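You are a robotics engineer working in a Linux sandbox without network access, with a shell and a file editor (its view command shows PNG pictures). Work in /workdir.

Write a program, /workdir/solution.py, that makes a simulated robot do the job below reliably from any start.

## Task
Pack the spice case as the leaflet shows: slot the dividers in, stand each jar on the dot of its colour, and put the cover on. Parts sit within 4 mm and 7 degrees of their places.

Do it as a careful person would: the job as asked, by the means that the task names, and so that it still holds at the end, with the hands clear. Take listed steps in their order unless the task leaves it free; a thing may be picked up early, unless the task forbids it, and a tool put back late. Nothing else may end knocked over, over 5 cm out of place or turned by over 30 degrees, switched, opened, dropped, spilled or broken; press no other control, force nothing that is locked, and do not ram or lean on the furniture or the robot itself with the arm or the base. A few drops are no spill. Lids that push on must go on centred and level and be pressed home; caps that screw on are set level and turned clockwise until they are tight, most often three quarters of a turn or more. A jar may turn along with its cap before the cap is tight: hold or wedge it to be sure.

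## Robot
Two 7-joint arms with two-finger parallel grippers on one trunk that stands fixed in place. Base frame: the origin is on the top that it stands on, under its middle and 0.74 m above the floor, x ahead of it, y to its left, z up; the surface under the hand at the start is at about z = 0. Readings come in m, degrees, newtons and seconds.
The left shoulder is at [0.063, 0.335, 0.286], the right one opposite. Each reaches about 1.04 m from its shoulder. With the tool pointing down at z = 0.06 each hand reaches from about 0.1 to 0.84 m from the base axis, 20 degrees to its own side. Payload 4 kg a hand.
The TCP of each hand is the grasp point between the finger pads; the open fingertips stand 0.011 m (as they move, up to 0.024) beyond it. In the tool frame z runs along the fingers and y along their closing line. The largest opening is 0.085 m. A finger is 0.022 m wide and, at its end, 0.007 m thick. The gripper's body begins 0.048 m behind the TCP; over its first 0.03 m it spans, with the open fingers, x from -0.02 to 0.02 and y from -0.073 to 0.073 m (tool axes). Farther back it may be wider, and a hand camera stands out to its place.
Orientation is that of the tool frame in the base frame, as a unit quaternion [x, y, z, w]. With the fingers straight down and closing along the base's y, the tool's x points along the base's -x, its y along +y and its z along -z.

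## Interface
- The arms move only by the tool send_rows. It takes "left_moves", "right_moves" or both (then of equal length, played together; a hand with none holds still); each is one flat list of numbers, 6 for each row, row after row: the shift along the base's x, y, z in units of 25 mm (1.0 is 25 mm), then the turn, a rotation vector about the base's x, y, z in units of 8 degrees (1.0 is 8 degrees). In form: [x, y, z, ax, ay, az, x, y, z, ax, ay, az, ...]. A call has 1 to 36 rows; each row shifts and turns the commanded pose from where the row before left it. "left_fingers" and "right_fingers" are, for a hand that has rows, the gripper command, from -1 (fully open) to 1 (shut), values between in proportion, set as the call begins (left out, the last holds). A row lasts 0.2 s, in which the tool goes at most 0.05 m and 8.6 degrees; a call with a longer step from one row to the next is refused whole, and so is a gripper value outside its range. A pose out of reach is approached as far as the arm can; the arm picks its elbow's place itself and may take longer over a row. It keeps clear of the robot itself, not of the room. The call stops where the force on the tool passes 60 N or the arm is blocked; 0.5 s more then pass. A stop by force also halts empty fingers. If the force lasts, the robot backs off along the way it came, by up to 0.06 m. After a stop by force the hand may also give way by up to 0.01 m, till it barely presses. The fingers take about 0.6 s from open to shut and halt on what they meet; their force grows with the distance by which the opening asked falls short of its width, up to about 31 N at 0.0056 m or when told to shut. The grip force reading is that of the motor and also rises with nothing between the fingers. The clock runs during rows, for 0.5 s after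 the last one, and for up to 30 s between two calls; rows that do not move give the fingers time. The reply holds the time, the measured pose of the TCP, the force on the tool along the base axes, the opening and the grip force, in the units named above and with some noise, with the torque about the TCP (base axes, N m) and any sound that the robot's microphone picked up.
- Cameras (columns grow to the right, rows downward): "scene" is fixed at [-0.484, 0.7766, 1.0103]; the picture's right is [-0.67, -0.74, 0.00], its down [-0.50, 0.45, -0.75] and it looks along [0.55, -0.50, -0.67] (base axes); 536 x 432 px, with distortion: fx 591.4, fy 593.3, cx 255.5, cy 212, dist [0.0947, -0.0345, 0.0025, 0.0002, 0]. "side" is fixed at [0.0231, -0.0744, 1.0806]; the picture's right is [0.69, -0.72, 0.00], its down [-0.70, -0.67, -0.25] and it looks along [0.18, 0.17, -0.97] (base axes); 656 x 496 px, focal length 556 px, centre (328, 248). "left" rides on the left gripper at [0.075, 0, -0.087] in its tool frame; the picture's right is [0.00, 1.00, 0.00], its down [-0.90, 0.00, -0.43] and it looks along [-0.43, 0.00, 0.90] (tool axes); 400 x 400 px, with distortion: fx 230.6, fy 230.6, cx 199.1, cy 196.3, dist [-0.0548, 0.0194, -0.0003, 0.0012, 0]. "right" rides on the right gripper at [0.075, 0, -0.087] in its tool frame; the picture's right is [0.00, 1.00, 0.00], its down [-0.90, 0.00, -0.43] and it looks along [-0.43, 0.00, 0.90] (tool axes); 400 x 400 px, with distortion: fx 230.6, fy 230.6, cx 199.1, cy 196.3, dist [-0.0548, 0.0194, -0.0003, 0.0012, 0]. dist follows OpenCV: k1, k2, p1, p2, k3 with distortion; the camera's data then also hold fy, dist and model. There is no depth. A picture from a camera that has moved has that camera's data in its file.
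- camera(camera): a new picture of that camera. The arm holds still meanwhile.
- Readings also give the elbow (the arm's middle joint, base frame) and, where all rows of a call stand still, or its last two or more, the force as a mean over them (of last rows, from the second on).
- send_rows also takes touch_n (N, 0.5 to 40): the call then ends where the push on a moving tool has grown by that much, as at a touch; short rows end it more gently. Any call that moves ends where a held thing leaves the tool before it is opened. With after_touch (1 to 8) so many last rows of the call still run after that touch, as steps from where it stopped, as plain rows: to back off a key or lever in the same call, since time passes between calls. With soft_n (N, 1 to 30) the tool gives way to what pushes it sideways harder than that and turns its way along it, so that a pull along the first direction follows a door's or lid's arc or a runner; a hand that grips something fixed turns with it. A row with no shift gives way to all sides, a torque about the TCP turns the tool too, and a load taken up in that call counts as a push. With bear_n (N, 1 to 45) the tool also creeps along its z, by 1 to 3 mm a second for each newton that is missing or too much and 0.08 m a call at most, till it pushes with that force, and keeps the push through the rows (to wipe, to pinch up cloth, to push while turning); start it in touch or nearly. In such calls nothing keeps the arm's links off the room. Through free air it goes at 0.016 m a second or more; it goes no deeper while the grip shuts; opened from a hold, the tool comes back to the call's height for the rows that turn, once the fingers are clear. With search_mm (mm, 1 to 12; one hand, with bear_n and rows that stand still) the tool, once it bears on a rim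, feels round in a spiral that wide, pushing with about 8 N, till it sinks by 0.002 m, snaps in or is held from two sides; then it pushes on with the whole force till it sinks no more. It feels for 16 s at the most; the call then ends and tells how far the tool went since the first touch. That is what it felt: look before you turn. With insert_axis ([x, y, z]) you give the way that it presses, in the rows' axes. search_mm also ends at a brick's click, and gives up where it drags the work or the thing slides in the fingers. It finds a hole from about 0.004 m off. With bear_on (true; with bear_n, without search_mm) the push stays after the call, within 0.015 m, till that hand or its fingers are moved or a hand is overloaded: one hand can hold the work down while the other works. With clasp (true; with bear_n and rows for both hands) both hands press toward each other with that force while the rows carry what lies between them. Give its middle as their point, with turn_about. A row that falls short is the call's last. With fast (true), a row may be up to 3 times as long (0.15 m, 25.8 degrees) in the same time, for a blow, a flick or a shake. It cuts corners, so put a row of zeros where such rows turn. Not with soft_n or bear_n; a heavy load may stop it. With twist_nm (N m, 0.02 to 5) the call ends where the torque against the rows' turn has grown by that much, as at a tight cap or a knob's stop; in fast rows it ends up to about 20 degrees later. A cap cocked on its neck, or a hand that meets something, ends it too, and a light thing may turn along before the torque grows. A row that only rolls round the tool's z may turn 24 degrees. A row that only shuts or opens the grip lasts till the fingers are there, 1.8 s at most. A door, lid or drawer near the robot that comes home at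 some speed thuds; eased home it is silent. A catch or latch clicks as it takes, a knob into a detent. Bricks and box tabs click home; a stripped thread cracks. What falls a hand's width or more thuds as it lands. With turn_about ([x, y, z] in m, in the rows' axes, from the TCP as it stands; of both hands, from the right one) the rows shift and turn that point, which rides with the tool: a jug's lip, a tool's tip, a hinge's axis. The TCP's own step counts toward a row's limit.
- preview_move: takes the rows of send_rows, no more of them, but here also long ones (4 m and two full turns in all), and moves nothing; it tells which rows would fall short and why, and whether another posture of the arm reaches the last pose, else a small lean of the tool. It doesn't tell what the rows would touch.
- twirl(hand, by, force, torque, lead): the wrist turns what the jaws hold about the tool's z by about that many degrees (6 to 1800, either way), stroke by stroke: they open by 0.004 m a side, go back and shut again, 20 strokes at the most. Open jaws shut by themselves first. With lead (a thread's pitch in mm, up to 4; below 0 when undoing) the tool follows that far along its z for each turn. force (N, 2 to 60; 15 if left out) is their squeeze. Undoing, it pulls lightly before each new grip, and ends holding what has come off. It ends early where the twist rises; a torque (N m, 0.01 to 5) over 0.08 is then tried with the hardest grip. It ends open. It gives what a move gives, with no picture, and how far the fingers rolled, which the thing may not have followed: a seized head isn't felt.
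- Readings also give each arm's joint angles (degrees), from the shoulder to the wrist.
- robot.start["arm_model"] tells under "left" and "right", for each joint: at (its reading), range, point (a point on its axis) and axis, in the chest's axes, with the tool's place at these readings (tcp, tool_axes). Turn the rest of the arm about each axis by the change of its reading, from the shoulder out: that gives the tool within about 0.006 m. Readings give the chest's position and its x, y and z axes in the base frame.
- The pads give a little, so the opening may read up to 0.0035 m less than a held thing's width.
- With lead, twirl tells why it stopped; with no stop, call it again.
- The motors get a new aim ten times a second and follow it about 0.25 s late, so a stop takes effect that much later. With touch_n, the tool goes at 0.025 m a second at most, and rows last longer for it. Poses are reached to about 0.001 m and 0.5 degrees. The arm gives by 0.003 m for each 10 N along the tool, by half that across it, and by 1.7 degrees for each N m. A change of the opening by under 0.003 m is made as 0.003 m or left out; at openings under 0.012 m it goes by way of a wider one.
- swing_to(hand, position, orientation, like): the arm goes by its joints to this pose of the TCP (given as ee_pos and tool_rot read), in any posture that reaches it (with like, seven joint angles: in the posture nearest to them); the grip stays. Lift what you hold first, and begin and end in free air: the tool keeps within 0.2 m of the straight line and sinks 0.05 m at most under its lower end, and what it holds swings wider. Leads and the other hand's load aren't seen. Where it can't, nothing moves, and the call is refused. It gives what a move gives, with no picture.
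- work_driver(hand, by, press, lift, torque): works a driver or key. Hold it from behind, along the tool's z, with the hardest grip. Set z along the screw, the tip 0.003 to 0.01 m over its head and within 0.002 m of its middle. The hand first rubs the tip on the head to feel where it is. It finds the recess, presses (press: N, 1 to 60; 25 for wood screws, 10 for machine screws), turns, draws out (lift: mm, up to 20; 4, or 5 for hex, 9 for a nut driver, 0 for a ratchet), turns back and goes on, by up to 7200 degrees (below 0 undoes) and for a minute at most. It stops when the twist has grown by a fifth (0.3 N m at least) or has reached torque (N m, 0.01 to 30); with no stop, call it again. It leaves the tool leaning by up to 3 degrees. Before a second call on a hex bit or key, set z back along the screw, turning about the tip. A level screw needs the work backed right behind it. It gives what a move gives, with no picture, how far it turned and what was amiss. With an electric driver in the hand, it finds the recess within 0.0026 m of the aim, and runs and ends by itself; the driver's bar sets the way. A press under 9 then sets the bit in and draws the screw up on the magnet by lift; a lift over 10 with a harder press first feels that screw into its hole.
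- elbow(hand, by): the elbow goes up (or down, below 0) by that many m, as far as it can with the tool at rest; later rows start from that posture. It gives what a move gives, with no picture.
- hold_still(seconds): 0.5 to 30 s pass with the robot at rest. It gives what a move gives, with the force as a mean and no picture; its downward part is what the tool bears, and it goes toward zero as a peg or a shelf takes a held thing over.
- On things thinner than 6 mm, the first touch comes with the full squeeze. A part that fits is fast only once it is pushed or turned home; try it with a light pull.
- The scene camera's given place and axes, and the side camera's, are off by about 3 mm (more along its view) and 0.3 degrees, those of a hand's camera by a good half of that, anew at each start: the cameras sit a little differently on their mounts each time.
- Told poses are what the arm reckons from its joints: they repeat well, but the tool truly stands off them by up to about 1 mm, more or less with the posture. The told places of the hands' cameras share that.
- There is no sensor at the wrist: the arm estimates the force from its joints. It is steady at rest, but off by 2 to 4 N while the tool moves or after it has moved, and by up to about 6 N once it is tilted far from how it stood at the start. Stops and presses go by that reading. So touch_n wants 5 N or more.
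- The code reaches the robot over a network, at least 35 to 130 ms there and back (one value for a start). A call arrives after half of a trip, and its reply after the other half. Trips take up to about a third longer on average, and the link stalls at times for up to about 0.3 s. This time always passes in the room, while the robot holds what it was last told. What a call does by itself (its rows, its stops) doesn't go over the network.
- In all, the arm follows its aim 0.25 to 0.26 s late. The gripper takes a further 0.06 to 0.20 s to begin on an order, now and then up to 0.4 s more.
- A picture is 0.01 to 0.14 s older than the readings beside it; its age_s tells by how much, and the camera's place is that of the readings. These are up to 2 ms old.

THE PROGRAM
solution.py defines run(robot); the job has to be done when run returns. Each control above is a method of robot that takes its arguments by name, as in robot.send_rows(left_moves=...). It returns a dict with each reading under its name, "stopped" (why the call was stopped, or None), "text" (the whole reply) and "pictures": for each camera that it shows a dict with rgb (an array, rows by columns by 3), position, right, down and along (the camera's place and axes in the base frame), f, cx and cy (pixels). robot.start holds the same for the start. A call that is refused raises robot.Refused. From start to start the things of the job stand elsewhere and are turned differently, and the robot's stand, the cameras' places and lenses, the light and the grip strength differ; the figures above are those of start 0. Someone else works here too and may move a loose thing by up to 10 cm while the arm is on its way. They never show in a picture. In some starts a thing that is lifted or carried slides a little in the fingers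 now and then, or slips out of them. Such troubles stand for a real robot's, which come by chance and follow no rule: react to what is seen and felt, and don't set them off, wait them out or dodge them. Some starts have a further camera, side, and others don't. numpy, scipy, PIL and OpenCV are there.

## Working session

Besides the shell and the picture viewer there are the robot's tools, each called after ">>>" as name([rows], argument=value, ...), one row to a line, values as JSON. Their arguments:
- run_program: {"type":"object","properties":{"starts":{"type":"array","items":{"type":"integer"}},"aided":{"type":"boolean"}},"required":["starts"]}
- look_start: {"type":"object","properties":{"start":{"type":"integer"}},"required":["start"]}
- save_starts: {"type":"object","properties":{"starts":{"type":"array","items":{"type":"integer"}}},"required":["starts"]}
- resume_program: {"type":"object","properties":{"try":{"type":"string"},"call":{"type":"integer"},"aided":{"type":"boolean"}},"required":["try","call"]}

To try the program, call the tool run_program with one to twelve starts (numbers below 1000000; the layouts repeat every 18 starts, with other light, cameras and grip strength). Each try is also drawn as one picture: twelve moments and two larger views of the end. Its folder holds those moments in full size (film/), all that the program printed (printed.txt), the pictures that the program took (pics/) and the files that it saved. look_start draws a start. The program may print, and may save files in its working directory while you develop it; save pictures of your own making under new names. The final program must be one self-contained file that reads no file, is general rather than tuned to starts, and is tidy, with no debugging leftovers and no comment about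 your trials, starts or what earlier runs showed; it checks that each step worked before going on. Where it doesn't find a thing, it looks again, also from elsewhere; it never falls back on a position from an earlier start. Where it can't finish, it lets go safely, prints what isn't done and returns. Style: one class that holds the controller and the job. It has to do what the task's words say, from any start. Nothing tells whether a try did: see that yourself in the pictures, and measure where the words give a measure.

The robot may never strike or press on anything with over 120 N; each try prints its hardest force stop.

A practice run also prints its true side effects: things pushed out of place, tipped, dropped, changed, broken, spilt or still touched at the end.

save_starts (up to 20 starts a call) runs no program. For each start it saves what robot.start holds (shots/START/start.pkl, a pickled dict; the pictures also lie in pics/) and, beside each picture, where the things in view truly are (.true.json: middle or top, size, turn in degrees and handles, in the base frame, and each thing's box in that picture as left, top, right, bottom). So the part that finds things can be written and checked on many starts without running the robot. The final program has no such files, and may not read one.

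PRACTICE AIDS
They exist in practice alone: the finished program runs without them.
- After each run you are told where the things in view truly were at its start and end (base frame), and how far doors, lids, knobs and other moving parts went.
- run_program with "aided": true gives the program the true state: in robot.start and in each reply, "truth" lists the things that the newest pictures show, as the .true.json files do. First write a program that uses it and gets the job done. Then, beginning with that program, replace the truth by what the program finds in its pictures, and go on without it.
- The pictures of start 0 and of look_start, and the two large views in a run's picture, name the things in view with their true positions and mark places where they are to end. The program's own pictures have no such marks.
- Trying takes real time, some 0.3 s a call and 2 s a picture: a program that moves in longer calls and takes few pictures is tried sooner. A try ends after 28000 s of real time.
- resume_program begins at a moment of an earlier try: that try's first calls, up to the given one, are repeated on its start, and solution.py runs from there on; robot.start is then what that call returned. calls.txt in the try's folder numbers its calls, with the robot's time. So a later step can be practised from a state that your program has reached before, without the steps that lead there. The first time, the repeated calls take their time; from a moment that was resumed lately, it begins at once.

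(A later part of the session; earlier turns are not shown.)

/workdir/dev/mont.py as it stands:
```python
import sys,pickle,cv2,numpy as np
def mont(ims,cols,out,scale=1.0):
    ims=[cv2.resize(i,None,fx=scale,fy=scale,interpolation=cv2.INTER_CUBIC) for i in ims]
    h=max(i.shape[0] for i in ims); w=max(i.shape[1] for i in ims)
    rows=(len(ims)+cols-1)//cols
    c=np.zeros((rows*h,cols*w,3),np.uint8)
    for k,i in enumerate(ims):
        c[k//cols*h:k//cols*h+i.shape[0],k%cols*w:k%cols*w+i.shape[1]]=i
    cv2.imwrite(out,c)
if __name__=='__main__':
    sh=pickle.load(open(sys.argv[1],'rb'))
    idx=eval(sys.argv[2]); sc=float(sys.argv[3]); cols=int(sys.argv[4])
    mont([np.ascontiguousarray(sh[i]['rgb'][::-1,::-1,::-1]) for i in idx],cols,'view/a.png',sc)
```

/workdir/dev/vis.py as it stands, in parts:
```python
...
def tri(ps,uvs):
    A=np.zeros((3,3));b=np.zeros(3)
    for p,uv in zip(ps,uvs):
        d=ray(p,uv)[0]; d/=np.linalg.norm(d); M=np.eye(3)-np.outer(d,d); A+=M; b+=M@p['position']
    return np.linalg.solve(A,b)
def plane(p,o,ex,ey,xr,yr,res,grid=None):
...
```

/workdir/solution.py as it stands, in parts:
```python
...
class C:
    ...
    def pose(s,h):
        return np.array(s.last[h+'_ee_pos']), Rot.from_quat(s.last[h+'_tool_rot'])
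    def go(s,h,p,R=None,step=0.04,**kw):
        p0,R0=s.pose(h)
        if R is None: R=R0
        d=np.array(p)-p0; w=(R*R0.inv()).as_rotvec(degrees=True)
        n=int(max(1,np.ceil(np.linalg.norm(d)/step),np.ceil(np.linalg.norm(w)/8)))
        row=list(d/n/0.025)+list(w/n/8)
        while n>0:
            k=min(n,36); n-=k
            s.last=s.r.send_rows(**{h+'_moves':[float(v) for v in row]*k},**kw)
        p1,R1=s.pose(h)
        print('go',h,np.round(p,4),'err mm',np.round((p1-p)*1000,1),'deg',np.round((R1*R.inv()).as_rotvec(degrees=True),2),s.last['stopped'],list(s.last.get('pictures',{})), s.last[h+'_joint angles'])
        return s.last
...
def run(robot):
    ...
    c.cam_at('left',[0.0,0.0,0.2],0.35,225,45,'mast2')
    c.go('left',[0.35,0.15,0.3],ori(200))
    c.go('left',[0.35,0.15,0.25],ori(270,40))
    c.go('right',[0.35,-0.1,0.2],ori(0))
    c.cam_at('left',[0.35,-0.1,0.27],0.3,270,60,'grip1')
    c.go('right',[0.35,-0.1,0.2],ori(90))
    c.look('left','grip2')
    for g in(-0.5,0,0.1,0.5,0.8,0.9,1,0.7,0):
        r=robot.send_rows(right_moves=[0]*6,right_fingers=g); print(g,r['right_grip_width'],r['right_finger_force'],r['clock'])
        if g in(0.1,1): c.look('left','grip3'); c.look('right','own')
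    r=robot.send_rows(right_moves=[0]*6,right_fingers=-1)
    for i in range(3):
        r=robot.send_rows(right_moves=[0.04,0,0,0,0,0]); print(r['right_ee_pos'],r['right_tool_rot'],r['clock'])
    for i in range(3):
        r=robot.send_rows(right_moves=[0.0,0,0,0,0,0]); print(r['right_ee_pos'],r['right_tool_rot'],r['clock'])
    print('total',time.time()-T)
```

View /workdir/view/a.png

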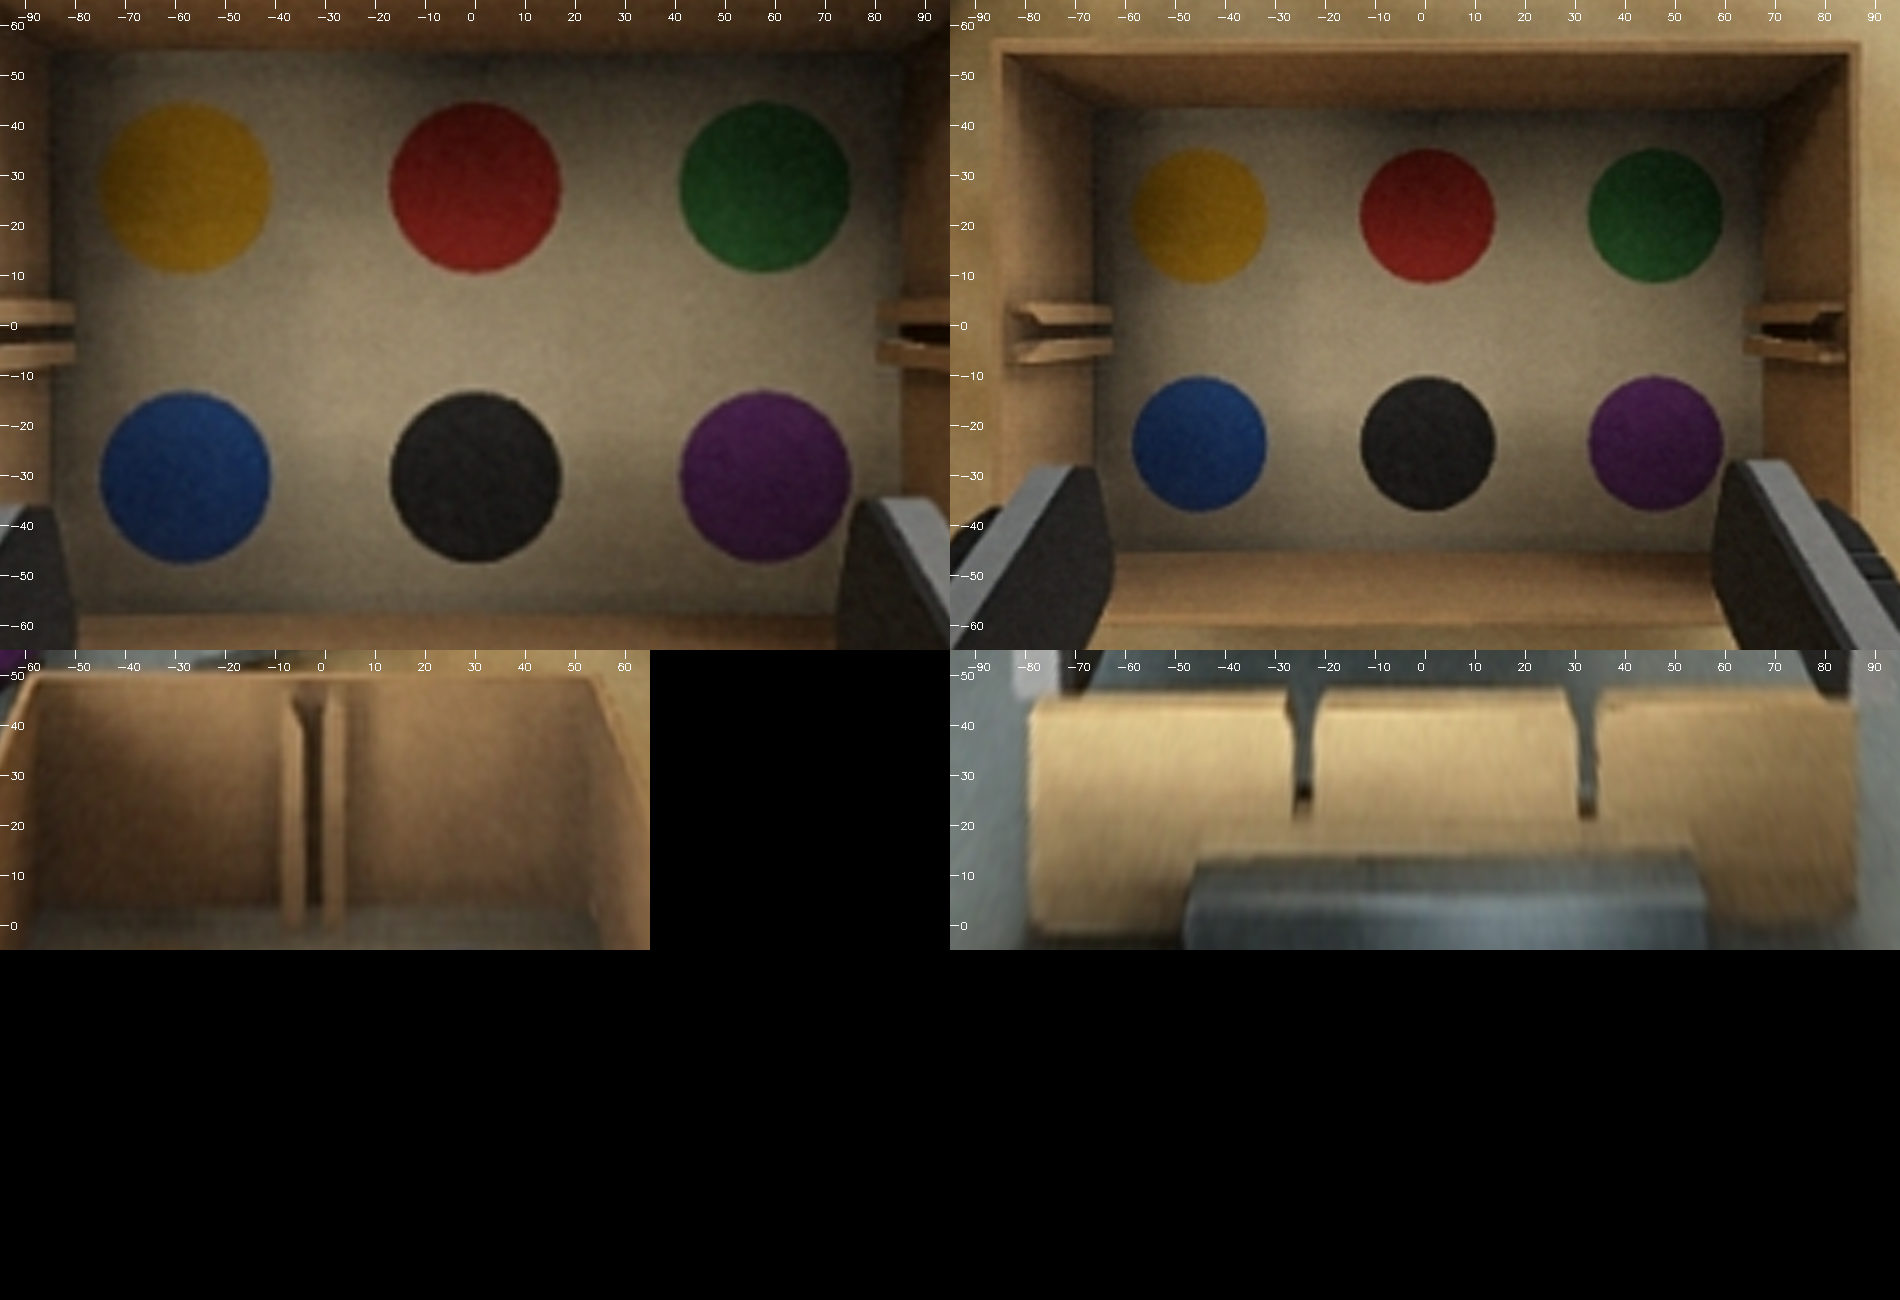

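```bash
cd /workdir; cat > dev/m2.py <<'EOF'
import sys; sys.path.insert(0,'dev')
from vis import *
from mont import mont
m=pickle.load(open('runs/004_start0/shots.pkl','rb'))
ims=[]
for i in (2,3,4,6):
    o=np.array(m[i]['read']['right_ee_pos'])
    ims.append(plane(m[i],o,[-1,0,0],[0,0,1],(-.11,.11),(-.04,.22),0.00045,0.02))
s=pickle.load(open('runs/003_start0/shots.pkl','rb'))
ims.append(plane(m[2],[0.32,-0.121,0.009],[-1,0,0],[0,0,1],(-.04,.04),(-.015,.085),0.00017,0.01))
ims.append(plane(m[1],[0.0,0,0.0],[-1,0,0],[0,0,1],(-.15,.15),(-.02,.33),0.0006,0.02))
d=pickle.load(open('shots/5/start.pkl','rb'))['pictures']['side']
ims.append(plane(d,[0.605,0.12,0.0],[0,-1,0],[1,0,0],(-.25,.25),(-.2,.2),0.001,0.04))
print([t for t in m[2]['truth'] if 'leaf' in t['name']])
for k,uvs in (('bl',[(167,582),(735,534)]),('tl',[(167,113),(738,158)])):
    pass
f=lambda u,v,o:[399-((u-o+0.5)/1.66-0.5),399-((v+0.5)/1.66-0.5)]
print(tri([s[0],s[1]],[f(167,582,0),f(735,534,664)]),tri([s[2],s[1]],[f(1841,585,1328),f(1261,536,664)]),tri([s[0],s[1]],[f(167,113,0),f(738,158,664)]),tri([s[0],s[1]],[f(340,368,0),f(871,363,664)]))
mont(ims,4,'view/a.png')
EOF
python3 dev/m2.py
```

```text
Traceback (most recent call last):
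  File "/workdir/dev/m2.py", line 7, in <module>
    o=np.array(m[i]['read']['right_ee_pos'])
               ~~~~~~~~~~~~^^^^^^^^^^^^^^^^
KeyError: 'right_ee_pos'
```

View /workdir/view/a.png

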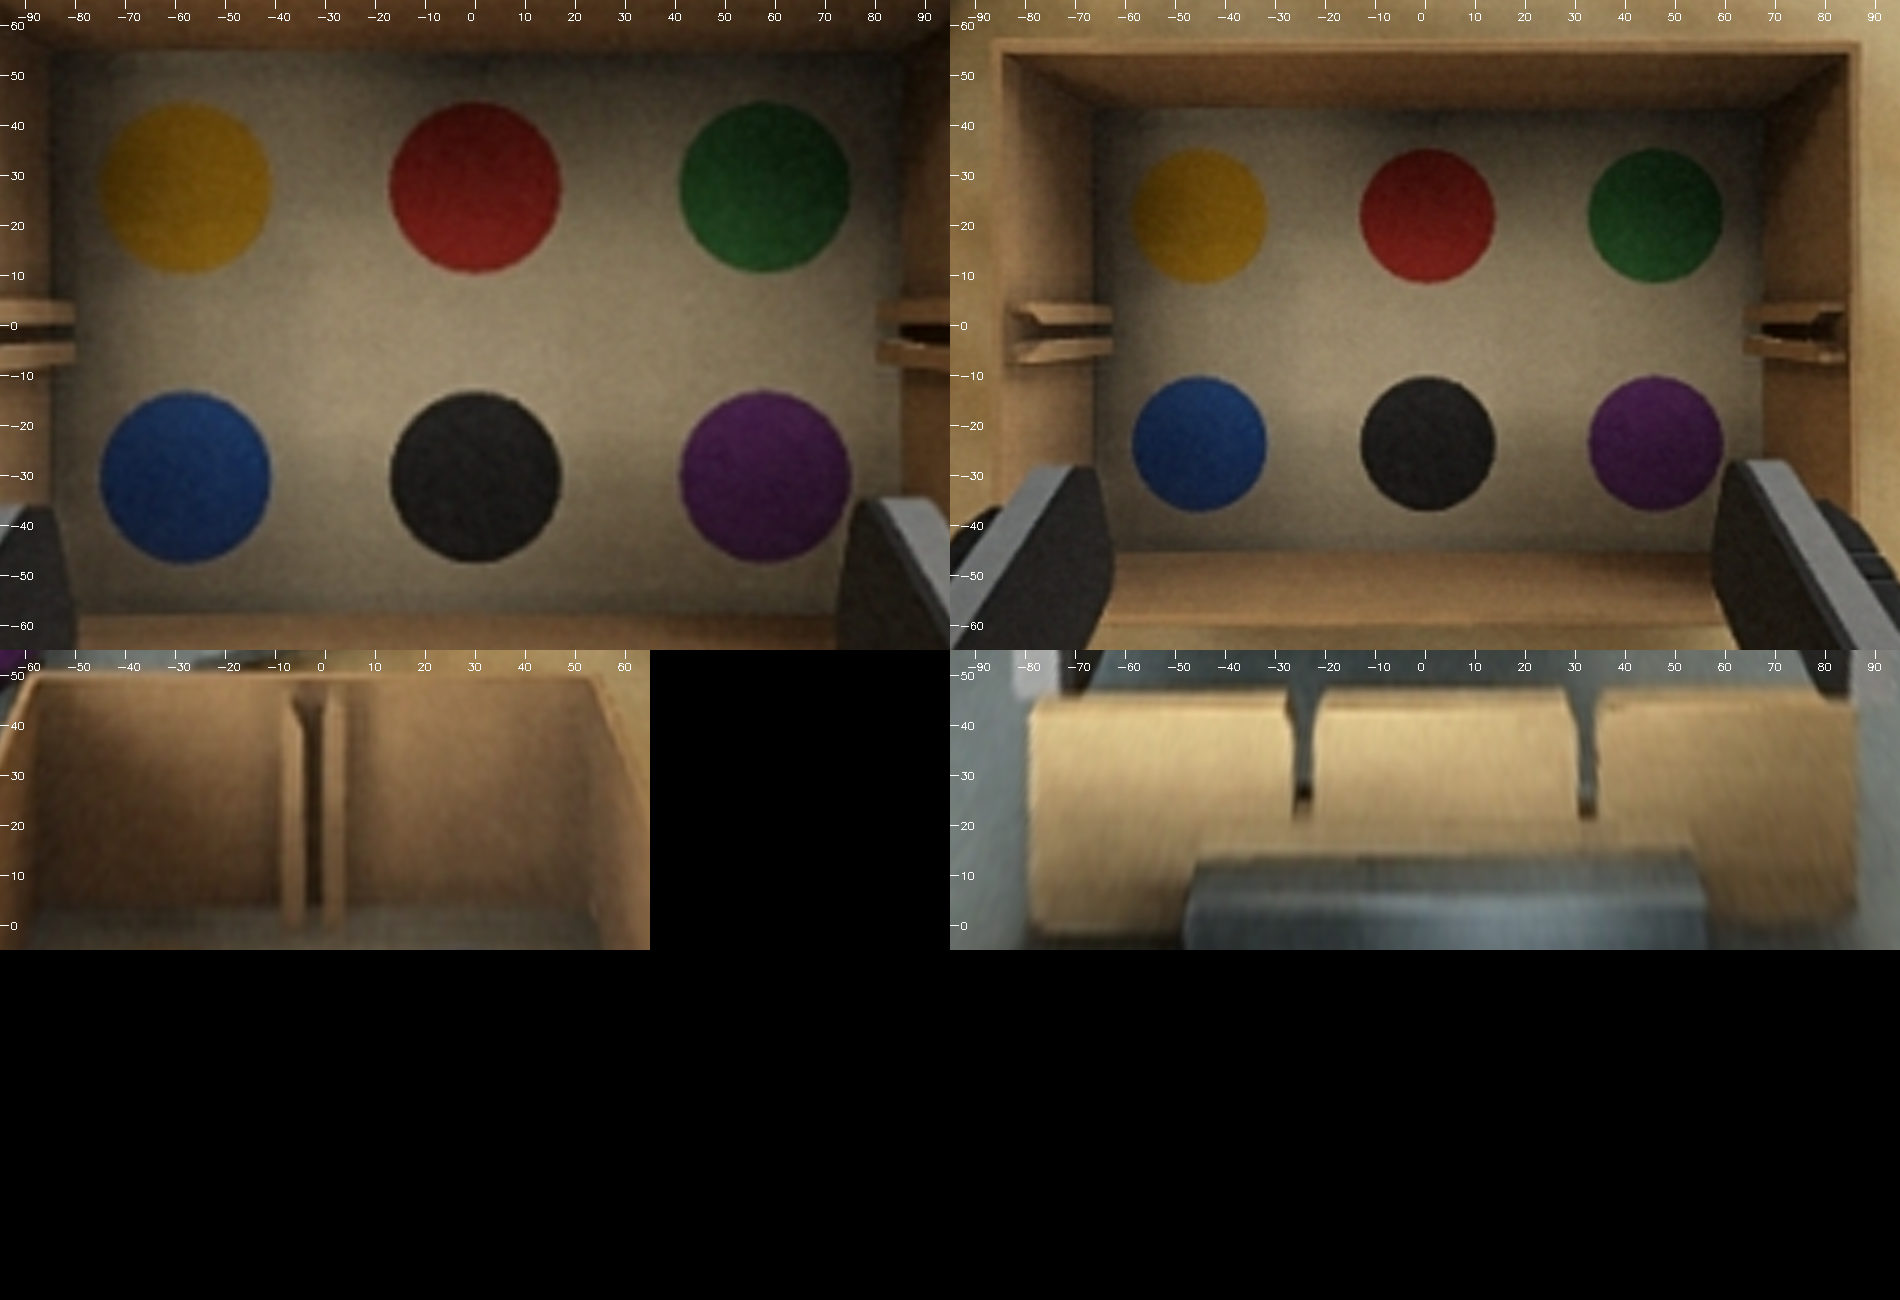

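```bash
cd /workdir; sed -i "s/o=np.array(m\[i\]\['read'\]\['right_ee_pos'\])/o=np.array([0.35,-0.1,0.2])/; s/^ims=\[\]/ims=[]; print(m[2]['read'], m[2].keys())/" dev/m2.py; python3 dev/m2.py
```

```text
{'stopped': None, 'text': 'taken', 'taken': ''} dict_keys(['position', 'right', 'down', 'along', 'f', 'cx', 'cy', 'fy', 'dist', 'model', 'age_s', 'rgb', 'name', 'truth', 'read'])
[{'name': 'spice case leaflet', 'centre': [0.605, 0.07, 0.133], 'size': [0.42, 0.193, 0.265], 'yaw': -90.0, 'tilt': 0, 'foot_top_z': [0.0, 0.265]}]
[0.51098531 0.27878776 0.00056457] [ 0.50946444 -0.14524294  0.00240433] [0.6536118  0.27414306 0.26497526] [0.57523713 0.1662481  0.12459575]
```

View /workdir/view/a.png

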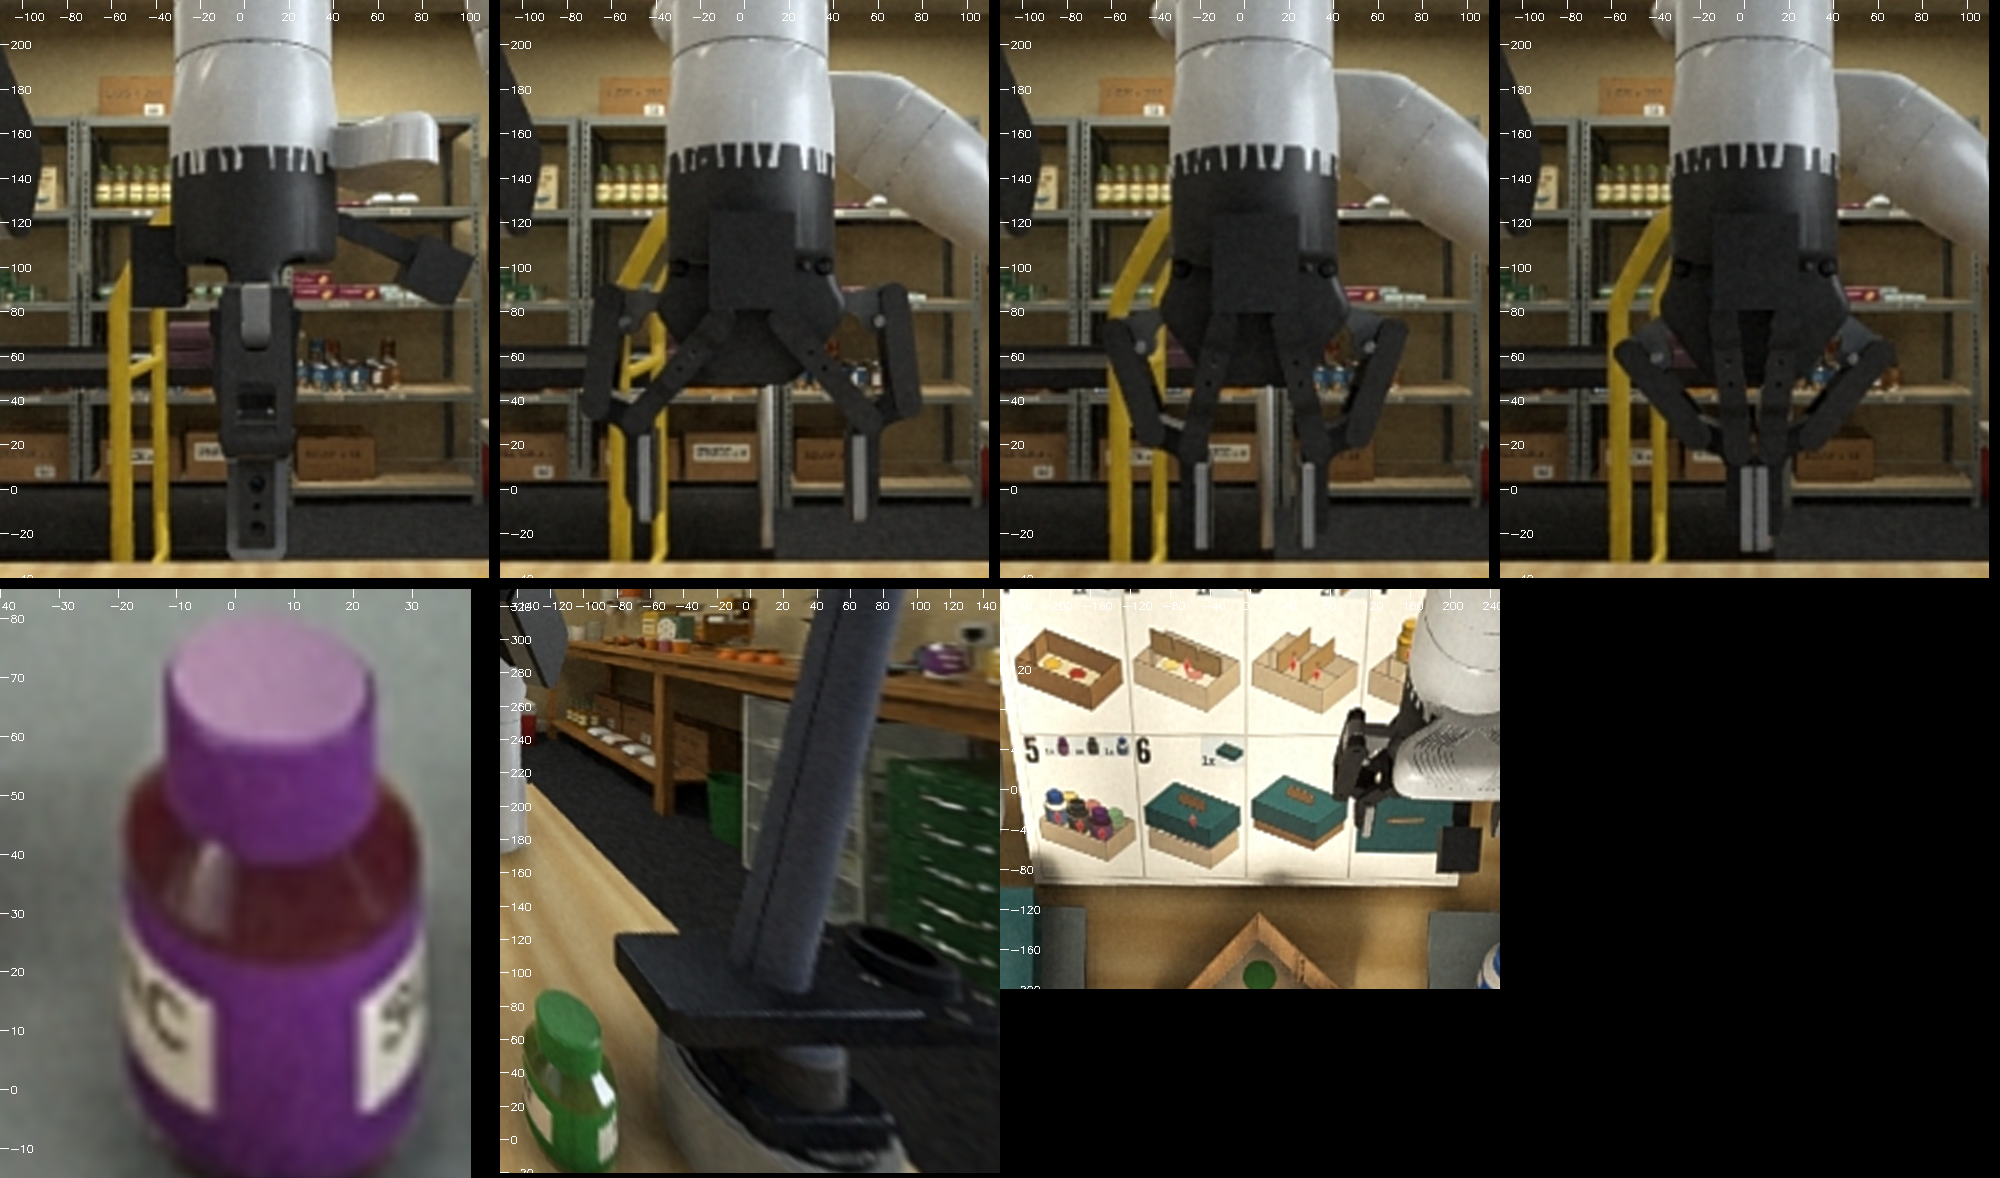

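```bash
cd /workdir; cat > dev/aided.py <<'EOF'
import itertools, pickle, time
import cv2
import numpy as np
from scipy.spatial.transform import Rotation

HANDS = ("left", "right")
UP = np.array([0.0, 0.0, 1.0])
WRIST = 0.309
CELL = 0.057
FLOOR = 0.003
COL={'mint':(1,.5),'paprika':(0,.5),'turmeric':(-1,.5),'sumac':(1,-.5),'pepper':(0,-.5),'salt':(-1,-.5)}

def shift(x=0.0, y=0.0, z=0.0):
    out = np.eye(4); out[:3, 3] = x, y, z
    return out
def turn(x=0.0, y=0.0, z=0.0):
    out = np.eye(4); out[:3, :3] = cv2.Rodrigues(np.radians([x, y, z]))[0]
    return out
def apply(pose, points):
    return points @ np.swapaxes(pose[..., :3, :3], -1, -2) + pose[..., None, :3, 3]
def rotvec(pose):
    return Rotation.from_matrix(pose[..., :3, :3]).as_rotvec(degrees=True)
def wrap(a): return (a + 180) % 360 - 180
inv = np.linalg.inv
norm = np.linalg.norm
DOWN = turn(y=180)
def tip(opening): return 0.024 - 0.013 * (opening / 0.085) ** 2.4

class Packer:
    def __init__(self, robot):
        self.robot = robot
        self.state = robot.start
        self.things = {}
        self.held = {h: None for h in HANDS}
        self.opening = {h: 0.085 for h in HANDS}
        self.shoulder = {}; self.sense = {}
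        for h in HANDS:
            m = robot.start["arm_model"][h]
            self.shoulder[h] = np.array(robot.start["chest position"]) + m["point"][1]
            self.sense[h] = -np.sign(np.dot(m["axis"][6], m["tool_axes"][2]))
        self.shots = []
        self.truth = robot.start.get('truth')

    def tool(self, hand):
        out = shift(*self.state[hand + "_ee_pos"])
        out[:3, :3] = Rotation.from_quat(self.state[hand + "_tool_rot"]).as_matrix()
        return out

    def strain(self, hand, poses):
        axis = poses[..., :3, 2]
        span = poses[..., :3, 3] - WRIST * axis - self.shoulder[hand]
        d = norm(span, axis=-1)
        line = span / d[..., None]
        up = UP - line * line[..., 2:]
        up /= norm(up, axis=-1, keepdims=True)
        c = np.clip((d ** 2 + 0.3143 ** 2 - 0.4208 ** 2) / (2 * d * 0.3143), -1, 1)[..., None]
        forearm = c * line - np.sqrt(1 - c ** 2) * up
        bend = np.degrees(np.arccos(np.clip((forearm * axis).sum(-1), -1, 1)))
        cost = (np.maximum(0.275 - d, 0) / 0.025) ** 2 + (np.maximum(d - 0.66, 0) / 0.05) ** 2 + (np.maximum(bend - 95, 0) / 15) ** 2
        cost = cost + (np.maximum(np.abs(self.split(hand, poses)[2]) - 130, 0) / 35) ** 2
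        return np.where((d > 0.249) & (d < 0.72) & (bend < 116), cost, np.inf)

    def split(self, hand, poses):
        axis, x = poses[..., :3, 2], poses[..., :3, 0]
        lean = np.cross(-UP, axis)
        lean = lean / np.maximum(norm(lean, axis=-1, keepdims=True), 1e-9) * np.degrees(np.arccos(np.clip(-axis[..., 2:], -1, 1)))
        level = x - (axis - UP) * x[..., 2:] / (axis[..., 2:] - 1)
        span = poses[..., :3, 3] - WRIST * axis - self.shoulder[hand]
        bearing = np.degrees(np.arctan2(span[..., 1], span[..., 0]))
        return lean, bearing, wrap(np.degrees(np.arctan2(level[..., 1], level[..., 0])) - bearing)

    def roll_now(self, hand):
        q = self.state[hand + "_joint angles"]
        guess = self.sense[hand] * (q[6] + 0.6 * q[4])
        return guess + wrap(self.split(hand, self.tool(hand))[2] - guess)

    def sweep(self, hand, a, b, roll):
        (la, ba, ra), (lb, bb, rb) = self.split(hand, a), self.split(hand, b)
        ra = roll + wrap(ra - roll)
        spin = rb + bb - ra - ba
        if abs(wrap(spin)) < 20: spin = wrap(spin)
        n = int(np.ceil(max(norm(b[:3, 3] - a[:3, 3]) / 0.035, np.hypot(spin, norm(lb - la)) / 7.5, 1)))
        out = []
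        for t in np.arange(1, n + 1) / n:
            p = shift(*(a[:3, 3] + t * (b[:3, 3] - a[:3, 3]))) @ turn(*(la + t * (lb - la))) @ turn(z=ra + ba + t * spin + 180) @ DOWN
            span = p[:3, 3] - WRIST * p[:3, 2] - self.shoulder[hand]
            need = np.sqrt(max(0.255 ** 2 - span[2] ** 2, 0.15 ** 2)) - norm(span[:2])
            if need > 0 and t < 1: p[:2, 3] += need * span[:2] / norm(span[:2])
            out.append(p)
        return out, ra + ba + spin - bb

    def hand_balls(self, opening):
        end, half = tip(opening), opening / 2
        balls = [(0, 0, -z, 0.042) for z in (0.125, 0.16, 0.2, 0.24, 0.28, 0.32)]
        balls += [(0.083, 0, -0.1, 0.022), (0.055, 0, -0.115, 0.014), (-0.04, 0, -0.097, 0.025), (0, 0, -0.07, 0.024)]
        for s in (-1, 1):
            balls += [(x, s * (half + 0.0035), end - z, 0.004) for x in (-0.007, 0.007) for z in (0.004, 0.012)]
            balls += [(x, s * (half + 0.007), end - 0.024, 0.007) for x in (-0.004, 0.004)]
            balls += [(x, s * (half + 0.016), end - 0.047, 0.013) for x in (-0.006, 0.006)]
            balls += [(0, s * (0.036 + 0.22 * opening), end - 0.07, 0.02), (0, s * 0.05, -0.075, 0.02), (0.06, s * 0.025, -0.157, 0.025)]
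        return np.array(balls)

    def solids(self, name):
        if name == "case":
            return [(shift(s * 0.0858, 0, 0.025), (0.0018, 0.059, 0.025)) for s in (-1, 1)] + [(shift(0, s * 0.0573, 0.025), (0.0875, 0.0018, 0.025)) for s in (-1, 1)]
        if name == "cover":
            return [(shift(z=0.025), (0.092, 0.0635, 0.025)), (shift(z=0.0625), (0.035, 0.003, 0.0125))]
        if name == "leaflet":
            return [(turn(y=28.4) @ shift(z=0.15), (0.003, 0.21, 0.152)), (shift(0.11, 0, 0.05), (0.08, 0.17, 0.05))]
        if "divider" in name:
            return [(shift(z=0.022), (0.083 if "long" in name else 0.0545, 0.0015, 0.022))]
        return [(shift(z=0.022), (0.025, 0.022)), (shift(z=0.05), (0.018, 0.02))]

    def clearance(self, poses, balls, skip=()):
        points = apply(np.asarray(poses), balls[:, :3])
        gap = points[..., 2].copy()
        solids = [(shift(z=0.03), (0.052, 0.03)), (shift(-0.03, 0, 0.09), (0.095, 0.028, 0.018)), (shift(-0.014, 0, 0.1) @ turn(y=-12.5) @ shift(z=0.4), (0.025, 0.4))]
        solids += [(shift(*self.shoulder[h][:2], 0.16), (0.052, 0.17)) for h in HANDS]
        solids += [(pose @ place, size) for name, pose in self.things.items() if name not in skip and pose is not None for place, size in self.solids(name)]
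        for pose, size in solids:
            local = np.abs((points - pose[:3, 3]) @ pose[:3, :3])
            if len(size) == 2:
                local = np.stack([np.hypot(local[..., 0], local[..., 1]), local[..., 2]], -1)
            over = local - size
            gap = np.minimum(gap, norm(np.maximum(over, 0), axis=-1) + np.minimum(over.max(-1), 0))
        return (gap - balls[:, 3]).min(-1)

    def rows(self, start, poses):
        chain = np.array([start] + list(poses))
        moves = np.diff(chain[:, :3, 3], axis=0) / 0.025
        turns = rotvec(chain[1:] @ inv(chain[:-1])) / 8
        return np.hstack([moves, turns])

    def in_reach(self, hand, poses):
        poses = list(poses)
        keep = np.unique(np.round(np.linspace(0, len(poses) - 1, min(36, len(poses)))).astype(int))
        try:
            reply = self.robot.preview_move(**{hand + "_moves": self.rows(self.tool(hand), [poses[i] for i in keep]).ravel().tolist()})
        except self.robot.Refused as e:
            print('   preview refused', e); return False
        if "fall short" in reply["text"]: print('   ', reply['text'][:200])
        return "fall short" not in reply["text"]

    def follow(self, hand, poses, step=0.04, **options):
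        rows = []
        for row in self.rows(self.tool(hand), poses):
            n = int(np.ceil(max(norm(row[:3]) * 0.025 / step, norm(row[3:]) * 8 / 8.4, 1e-6)))
            rows += [row / n] * n
        for i in range(0, len(rows), 36):
            self.state = self.robot.send_rows(**{hand + "_moves": np.ravel(rows[i:i + 36]).tolist()}, **options)
            if self.state["stopped"]:
                print('   STOP', self.state['stopped'], self.state[hand+'_force'])
                return False
        return True

    def err(self, hand, goal):
        t = self.tool(hand)
        return np.round((t[:3, 3] - goal[:3, 3]) * 1000, 1), np.round(rotvec(t @ inv(goal)), 2)

    def route(self, hand, a, b, roll):
        high = max(a[2, 3], b[2, 3], 0.17)
        path = []
        for p, q in zip((a, shift(z=high - a[2, 3]) @ a, shift(z=high - b[2, 3]) @ b), (shift(z=high - a[2, 3]) @ a, shift(z=high - b[2, 3]) @ b, b)):
            if not np.allclose(p, q, atol=1e-4):
                leg, roll = self.sweep(hand, p, q, roll); path += leg
        return path or [b], roll

    def travel(self, hand, goal):
        path, _ = self.route(hand, self.tool(hand), goal, self.roll_now(hand))
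        ok = self.follow(hand, path)
        e = self.err(hand, goal)
        if norm(e[0]) > 3: print('   travel short', hand, e, self.state[hand + '_joint angles'])
        return ok

    def fingers(self, hand, opening):
        self.opening[hand] = opening
        self.state = self.robot.send_rows(**{hand + "_moves": [0.0] * 6, hand + "_fingers": float(np.clip(1 - opening / 0.0425, -1, 1))})
        return self.state[hand + "_grip_width"]

    def look(self, hand, name):
        r = self.robot.camera(camera=hand)
        pic = dict(r['pictures'][hand]); pic.update(name=name, hand=hand, truth=r.get('truth'), tool=self.tool(hand), state={k: v for k, v in self.state.items() if k not in ('pictures', 'truth', 'arm_model')}, held=dict(self.held))
        self.shots.append(pic); self.truth = r.get('truth')
        return pic

    def home(self, hand):
        s = 1 if hand == "left" else -1
        return shift(0.36, s * 0.42, 0.3) @ turn(z=180 + s * 60) @ DOWN

    def view_pose(self, target, dist, heading, slope):
        rot = turn(z=heading) @ turn(y=-(slope - 12)) @ DOWN
        ray = (turn(z=heading) @ turn(y=-slope))[:3, :3] @ -UP
        return shift(*(np.array(target) - dist * ray)) @ rot @ shift(-0.075, 0, 0.087)

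    # ---------------- aided
    def read_truth(self, only=None):
        cross = 0
        for t in self.truth or []:
            n = t['name']; c = np.array(t['centre'])
            if n == 'spice case': k, h = 'case', 0.025
            elif n == 'spice case cover': k, h = 'cover', 0.0375
            elif n == 'long divider': k, h = n, 0.022
            elif n == 'cross divider':
                ks = [k for k in ('cross divider 1', 'cross divider 2') if k in self.things]
                k = 'cross divider %d' % (len(ks) + 1) if len(ks) < 2 else min(ks, key=lambda k: norm(self.things[k][:2, 3] - c[:2])); h = 0.022
            elif n == 'spice case leaflet':
                self.things['leaflet'] = shift(c[0] - 0.0965, c[1], 0); continue
            elif n.endswith(' jar'): k, h = n[:-4], 0.035
            else: continue
            T = shift(*c) @ turn(z=t['yaw']) @ shift(z=-h)
            if k in self.things and norm(T[:3,3]-self.things[k][:3,3])>0.006: print('   MOVED', k, np.round(self.things[k][:3,3],3), np.round(T[:3,3],3), t['yaw'], t['tilt'], 'clock', self.state['clock'])
            self.things[k] = T; self.tilt[k] = t['tilt']

    def in_hand(self, hand, name, tag):
        key = 'cross divider' if 'cross' in name else name
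        ts = [t for t in self.truth if key in t['name']]
        if not ts: print('   not seen', name); return
        T = self.tool(hand)
        t = min(ts, key=lambda t: norm(np.array(t['centre']) - T[:3, 3]))
        print('   in hand', tag, np.round((inv(T) @ np.r_[t['centre'], 1])[:3] * 1000, 1), 'tilt', t['tilt'], 'yaw', t['yaw'], 'w', self.state[hand + '_grip_width'], 't', self.state['clock'])

    def grasps(self, name):
        if name == "cover":
            return [shift(z=0.056 + tip(0.006)) @ turn(z=z) @ DOWN for z in (0, 180)], 0.03
        out = []
        if "divider" in name:
            for x in ((0,) if "long" in name else (-0.022, 0.022)):
                for z, lean in itertools.product((0, 180), range(-36, 37, 6)):
                    a = np.radians(lean)
                    out.append(shift(x, 0, 0.022 + 0.011 * abs(np.sin(a))) @ turn(z=z) @ turn(y=lean) @ DOWN @ shift(z=-tip(0.003)))
            return out, 0.024
        for z, lean in itertools.product(range(0, 360, 15), (0, -12, 12, -20, 20, -28, 28, -36, 36)):
            a = np.radians(abs(lean))
            back = (0.0625 - 0.0525 - 0.011 * np.sin(a)) / np.cos(a)
            out.append(shift(z=0.0625) @ turn(z=z) @ turn(y=lean) @ DOWN @ shift(z=back - tip(0.036)))
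        return out, 0.056

    def goals(self, name):
        case = self.things['case']
        if name == 'cover': return [case @ shift(z=0.026) @ turn(z=z) for z in (0, 180)]
        if name == 'long divider': return [case @ shift(z=FLOOR) @ turn(z=z) for z in (0, 180)]
        if 'cross' in name: return [case @ shift((-1) ** int(name[-1]) * CELL / 2, 0, FLOOR) @ turn(z=z) for z in (90, -90)]
        return [case @ shift(COL[name][0] * CELL, COL[name][1] * CELL, FLOOR) @ turn(z=z) for z in range(0, 360, 15)]

    def plans(self, name):
        grasps, opening = self.grasps(name)
        grasps = np.array(grasps); goals = np.array(self.goals(name))
        picks = self.things[name] @ grasps
        puts = goals[None] @ grasps[:, None]
        balls = self.hand_balls(opening)
        gap = np.minimum(self.clearance(picks, balls, [name]), self.clearance(picks @ shift(z=-0.04), balls, [name]))
        gap2 = self.clearance(puts, self.hand_balls(0.044 if name in COL else 0.014), [name])
        room = lambda g, w: np.where(g > 0.001, (np.maximum(w - g, 0) / w) ** 2 * 3, np.inf)
        lean = lambda p: (np.degrees(np.arccos(np.clip(-p[..., 2, 2], -1, 1))) / 25) ** 2
        out = []
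        for hand in HANDS:
            a = np.maximum(self.strain(hand, picks), self.strain(hand, picks @ shift(z=-0.1))) + room(gap, 0.02) + lean(picks)
            b = np.maximum(self.strain(hand, puts), self.strain(hand, shift(z=0.1) @ puts)) + room(gap2, 0.008)
            spin = np.abs(self.split(hand, puts)[2] - self.split(hand, picks)[2][:, None]) / 360
            cost = a[:, None] + b + spin + np.abs(self.split(hand, picks)[2][:, None] - self.roll_now(hand)) / 720 + norm(picks[0, :2, 3] - self.shoulder[hand][:2]) * 2
            for i in range(len(grasps)):
                j = np.argmin(cost[i])
                if np.isfinite(cost[i, j]): out.append((cost[i, j], hand, grasps[i], j, opening, gap[i], gap2[i, j]))
        return sorted(out, key=lambda o: o[0])

    def pack(self, name):
        for attempt in range(3):
            for cost, hand, grasp, j, opening, g1, g2 in self.plans(name)[:8]:
                other = HANDS[hand == 'left']
                if norm(self.tool(other)[:3, 3] - self.home(other)[:3, 3]) > 0.02: self.travel(other, self.home(other))
                pick = self.things[name] @ grasp; put = self.goals(name)[j] @ grasp
                p1, roll = self.route(hand, self.tool(hand), pick @ shift(z=-0.1), self.roll_now(hand))
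                p2, roll = self.route(hand, pick, put, roll)
                if self.in_reach(hand, p1 + [pick] + p2): break
            else:
                print('NO PLAN', name); return
            print(name, hand, 'cost %.2f gaps %.3f %.3f' % (cost, g1, g2), 'lean', np.round(self.split(hand, pick)[0]), 'roll', np.round(self.split(hand, pick)[2]), np.round(self.split(hand, put)[2]), 't', self.state['clock'])
            before = self.things[name]
            if self.opening[hand] != 0.085: self.fingers(hand, 0.085)
            self.travel(hand, pick @ shift(z=-0.1))
            self.look(hand, 'pre ' + name); self.read_truth()
            if norm(before[:3, 3] - self.things[name][:3, 3]) < 0.006: break
        self.fingers(hand, opening)
        self.follow(hand, [pick @ shift(z=-0.03)])
        self.follow(hand, [pick], step=0.005, touch_n=10)
        print('   pick err', self.err(hand, pick), self.state[hand + '_joint angles'])
        self.look(hand, 'at ' + name); self.read_truth()
        w = self.fingers(hand, 0)
        grasp = inv(self.things[name]) @ self.tool(hand)
        self.held[hand] = (name, inv(grasp))
        self.look(hand, 'grip ' + name); self.in_hand(hand, name, 'grip')
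        self.follow(hand, [shift(z=0.04) @ self.tool(hand)], step=0.01)
        put = self.goals(name)[j] @ grasp
        rise = 0.055 if name == 'cover' else 0.06 if 'divider' in name else 0.08
        if not self.travel(hand, shift(z=rise) @ put):
            self.robot.hold_still(seconds=2)
            self.look(hand, 'lost ' + name); self.read_truth(); self.held[hand] = None; self.fingers(hand, 0.085); self.robot.camera(camera='scene'); return
        self.look(hand, 'hover ' + name); self.in_hand(hand, name, 'hover')
        keep = self.things[name]; self.things[name] = shift(z=rise) @ self.goals(name)[j]; self.read_truth()
        put = self.goals(name)[j] @ grasp
        if 'divider' in name or name == 'cover':
            yaw = np.degrees(np.arctan2(put[1, 1], put[0, 1])); s = 1 if other == 'left' else -1
            heading = min((yaw, yaw + 180), key=lambda a: abs(wrap(a + s * 60)))
            heading = heading + np.clip(wrap(-s * 60 - heading), -35, 35)
            v = self.view_pose(self.things['case'][:3, 3] + [0, 0, 0.06], 0.26, heading, 55)
            print('   observer', self.strain(other, v), self.clearance(v, self.hand_balls(0.085)))
            if self.clearance(v, self.hand_balls(0.085)) > 0.02 and self.in_reach(other, self.route(other, self.tool(other), v, self.roll_now(other))[0]):
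                self.travel(other, v); self.look(other, 'observe ' + name); self.in_hand(hand, name, 'observed')
        near = shift(z=0.028 if name == 'cover' else 0.05) @ put
        self.follow(hand, [near], step=0.01)
        for i in range(3):
            print('   near err', self.err(hand, near)); self.follow(hand, [near])
        print('   near err', self.err(hand, near), self.state[hand + '_joint angles'])
        self.look(hand, 'near ' + name); self.in_hand(hand, name, 'near')
        self.follow(hand, [shift(z=-0.001) @ put], step=0.003, touch_n=7)
        print('   put err', self.err(hand, put), self.state[hand + '_force'])
        self.look(hand, 'put ' + name); self.in_hand(hand, name, 'put')
        self.fingers(hand, 0.044 if name in COL else 0.014); self.held[hand] = None
        self.follow(hand, [self.tool(hand) @ shift(z=-0.04), self.tool(hand) @ shift(z=-0.1)], step=0.02)
        self.fingers(hand, 0.085)
        self.things[name] = self.goals(name)[j]
        self.look(hand, 'after ' + name); self.read_truth()
        print('   result', np.round((inv(self.goals(name)[j]) @ self.things[name])[:3, 3] * 1000, 1), self.tilt[name])

    def survey(self):
        for hand in HANDS:
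            home = self.home(hand)
            self.follow(hand, [shift(0.36, np.clip(abs(self.tool(hand)[1,3]),0.25,0.5)*np.sign(home[1,3]), 0.33) @ shift(*-self.tool(hand)[:3, 3]) @ self.tool(hand)])
        for hand in HANDS:
            home = self.home(hand)
            self.state = self.robot.swing_to(hand=hand, position=home[:3, 3].tolist(), orientation=Rotation.from_matrix(home[:3, :3]).as_quat().tolist(), like=[-15, 5, 0, 100, 0, 75, -45])
            print(hand, self.state[hand + '_joint angles'], self.state['clock'])
        views = {'right': [((0.42, -0.42, 0), 0.48, 90, 12), ((0.2, -0.42, 0), 0.45, 150, 25), ((0.2, -0.1, 0), 0.45, 150, 22), ((0.42, -0.1, 0), 0.45, 90, 15)],
                 'left': [((0.27, 0.3, 0), 0.42, 200, 30), ((0.42, 0.3, 0), 0.45, -90, 12), ((0.35, 0.03, 0), 0.42, -90, 18)]}
        for hand in HANDS:
            for v in views[hand]:
                self.travel(hand, self.view_pose(*v)); self.look(hand, 'survey'); self.read_truth()
            c = self.things['case'][:3, 3]
            for heading in ((-60, -150, -240) if hand == 'left' else (60, 150, 240)):
                self.travel(hand, self.view_pose(c, 0.24, heading, 12)); self.look(hand, 'calib'); self.read_truth()
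            self.travel(hand, self.home(hand))

    def run(self):
        self.tilt = {}; self.read_truth()
        t = time.time()
        try:
            self.survey()
            print('survey', time.time() - t, self.state['clock'])
            for name in ['long divider', 'cross divider 1', 'cross divider 2'] + list(COL) + ['cover']:
                if self.tilt[name] > 45: print('skip', name); continue
                self.pack(name)
        finally:
            pickle.dump(self.shots, open('shots.pkl', 'wb'))
            print('real', time.time() - t, 'pics', len(self.shots))

def run(robot):
    Packer(robot).run()
EOF
cp dev/aided.py solution.py
```

```text
(no output)
```

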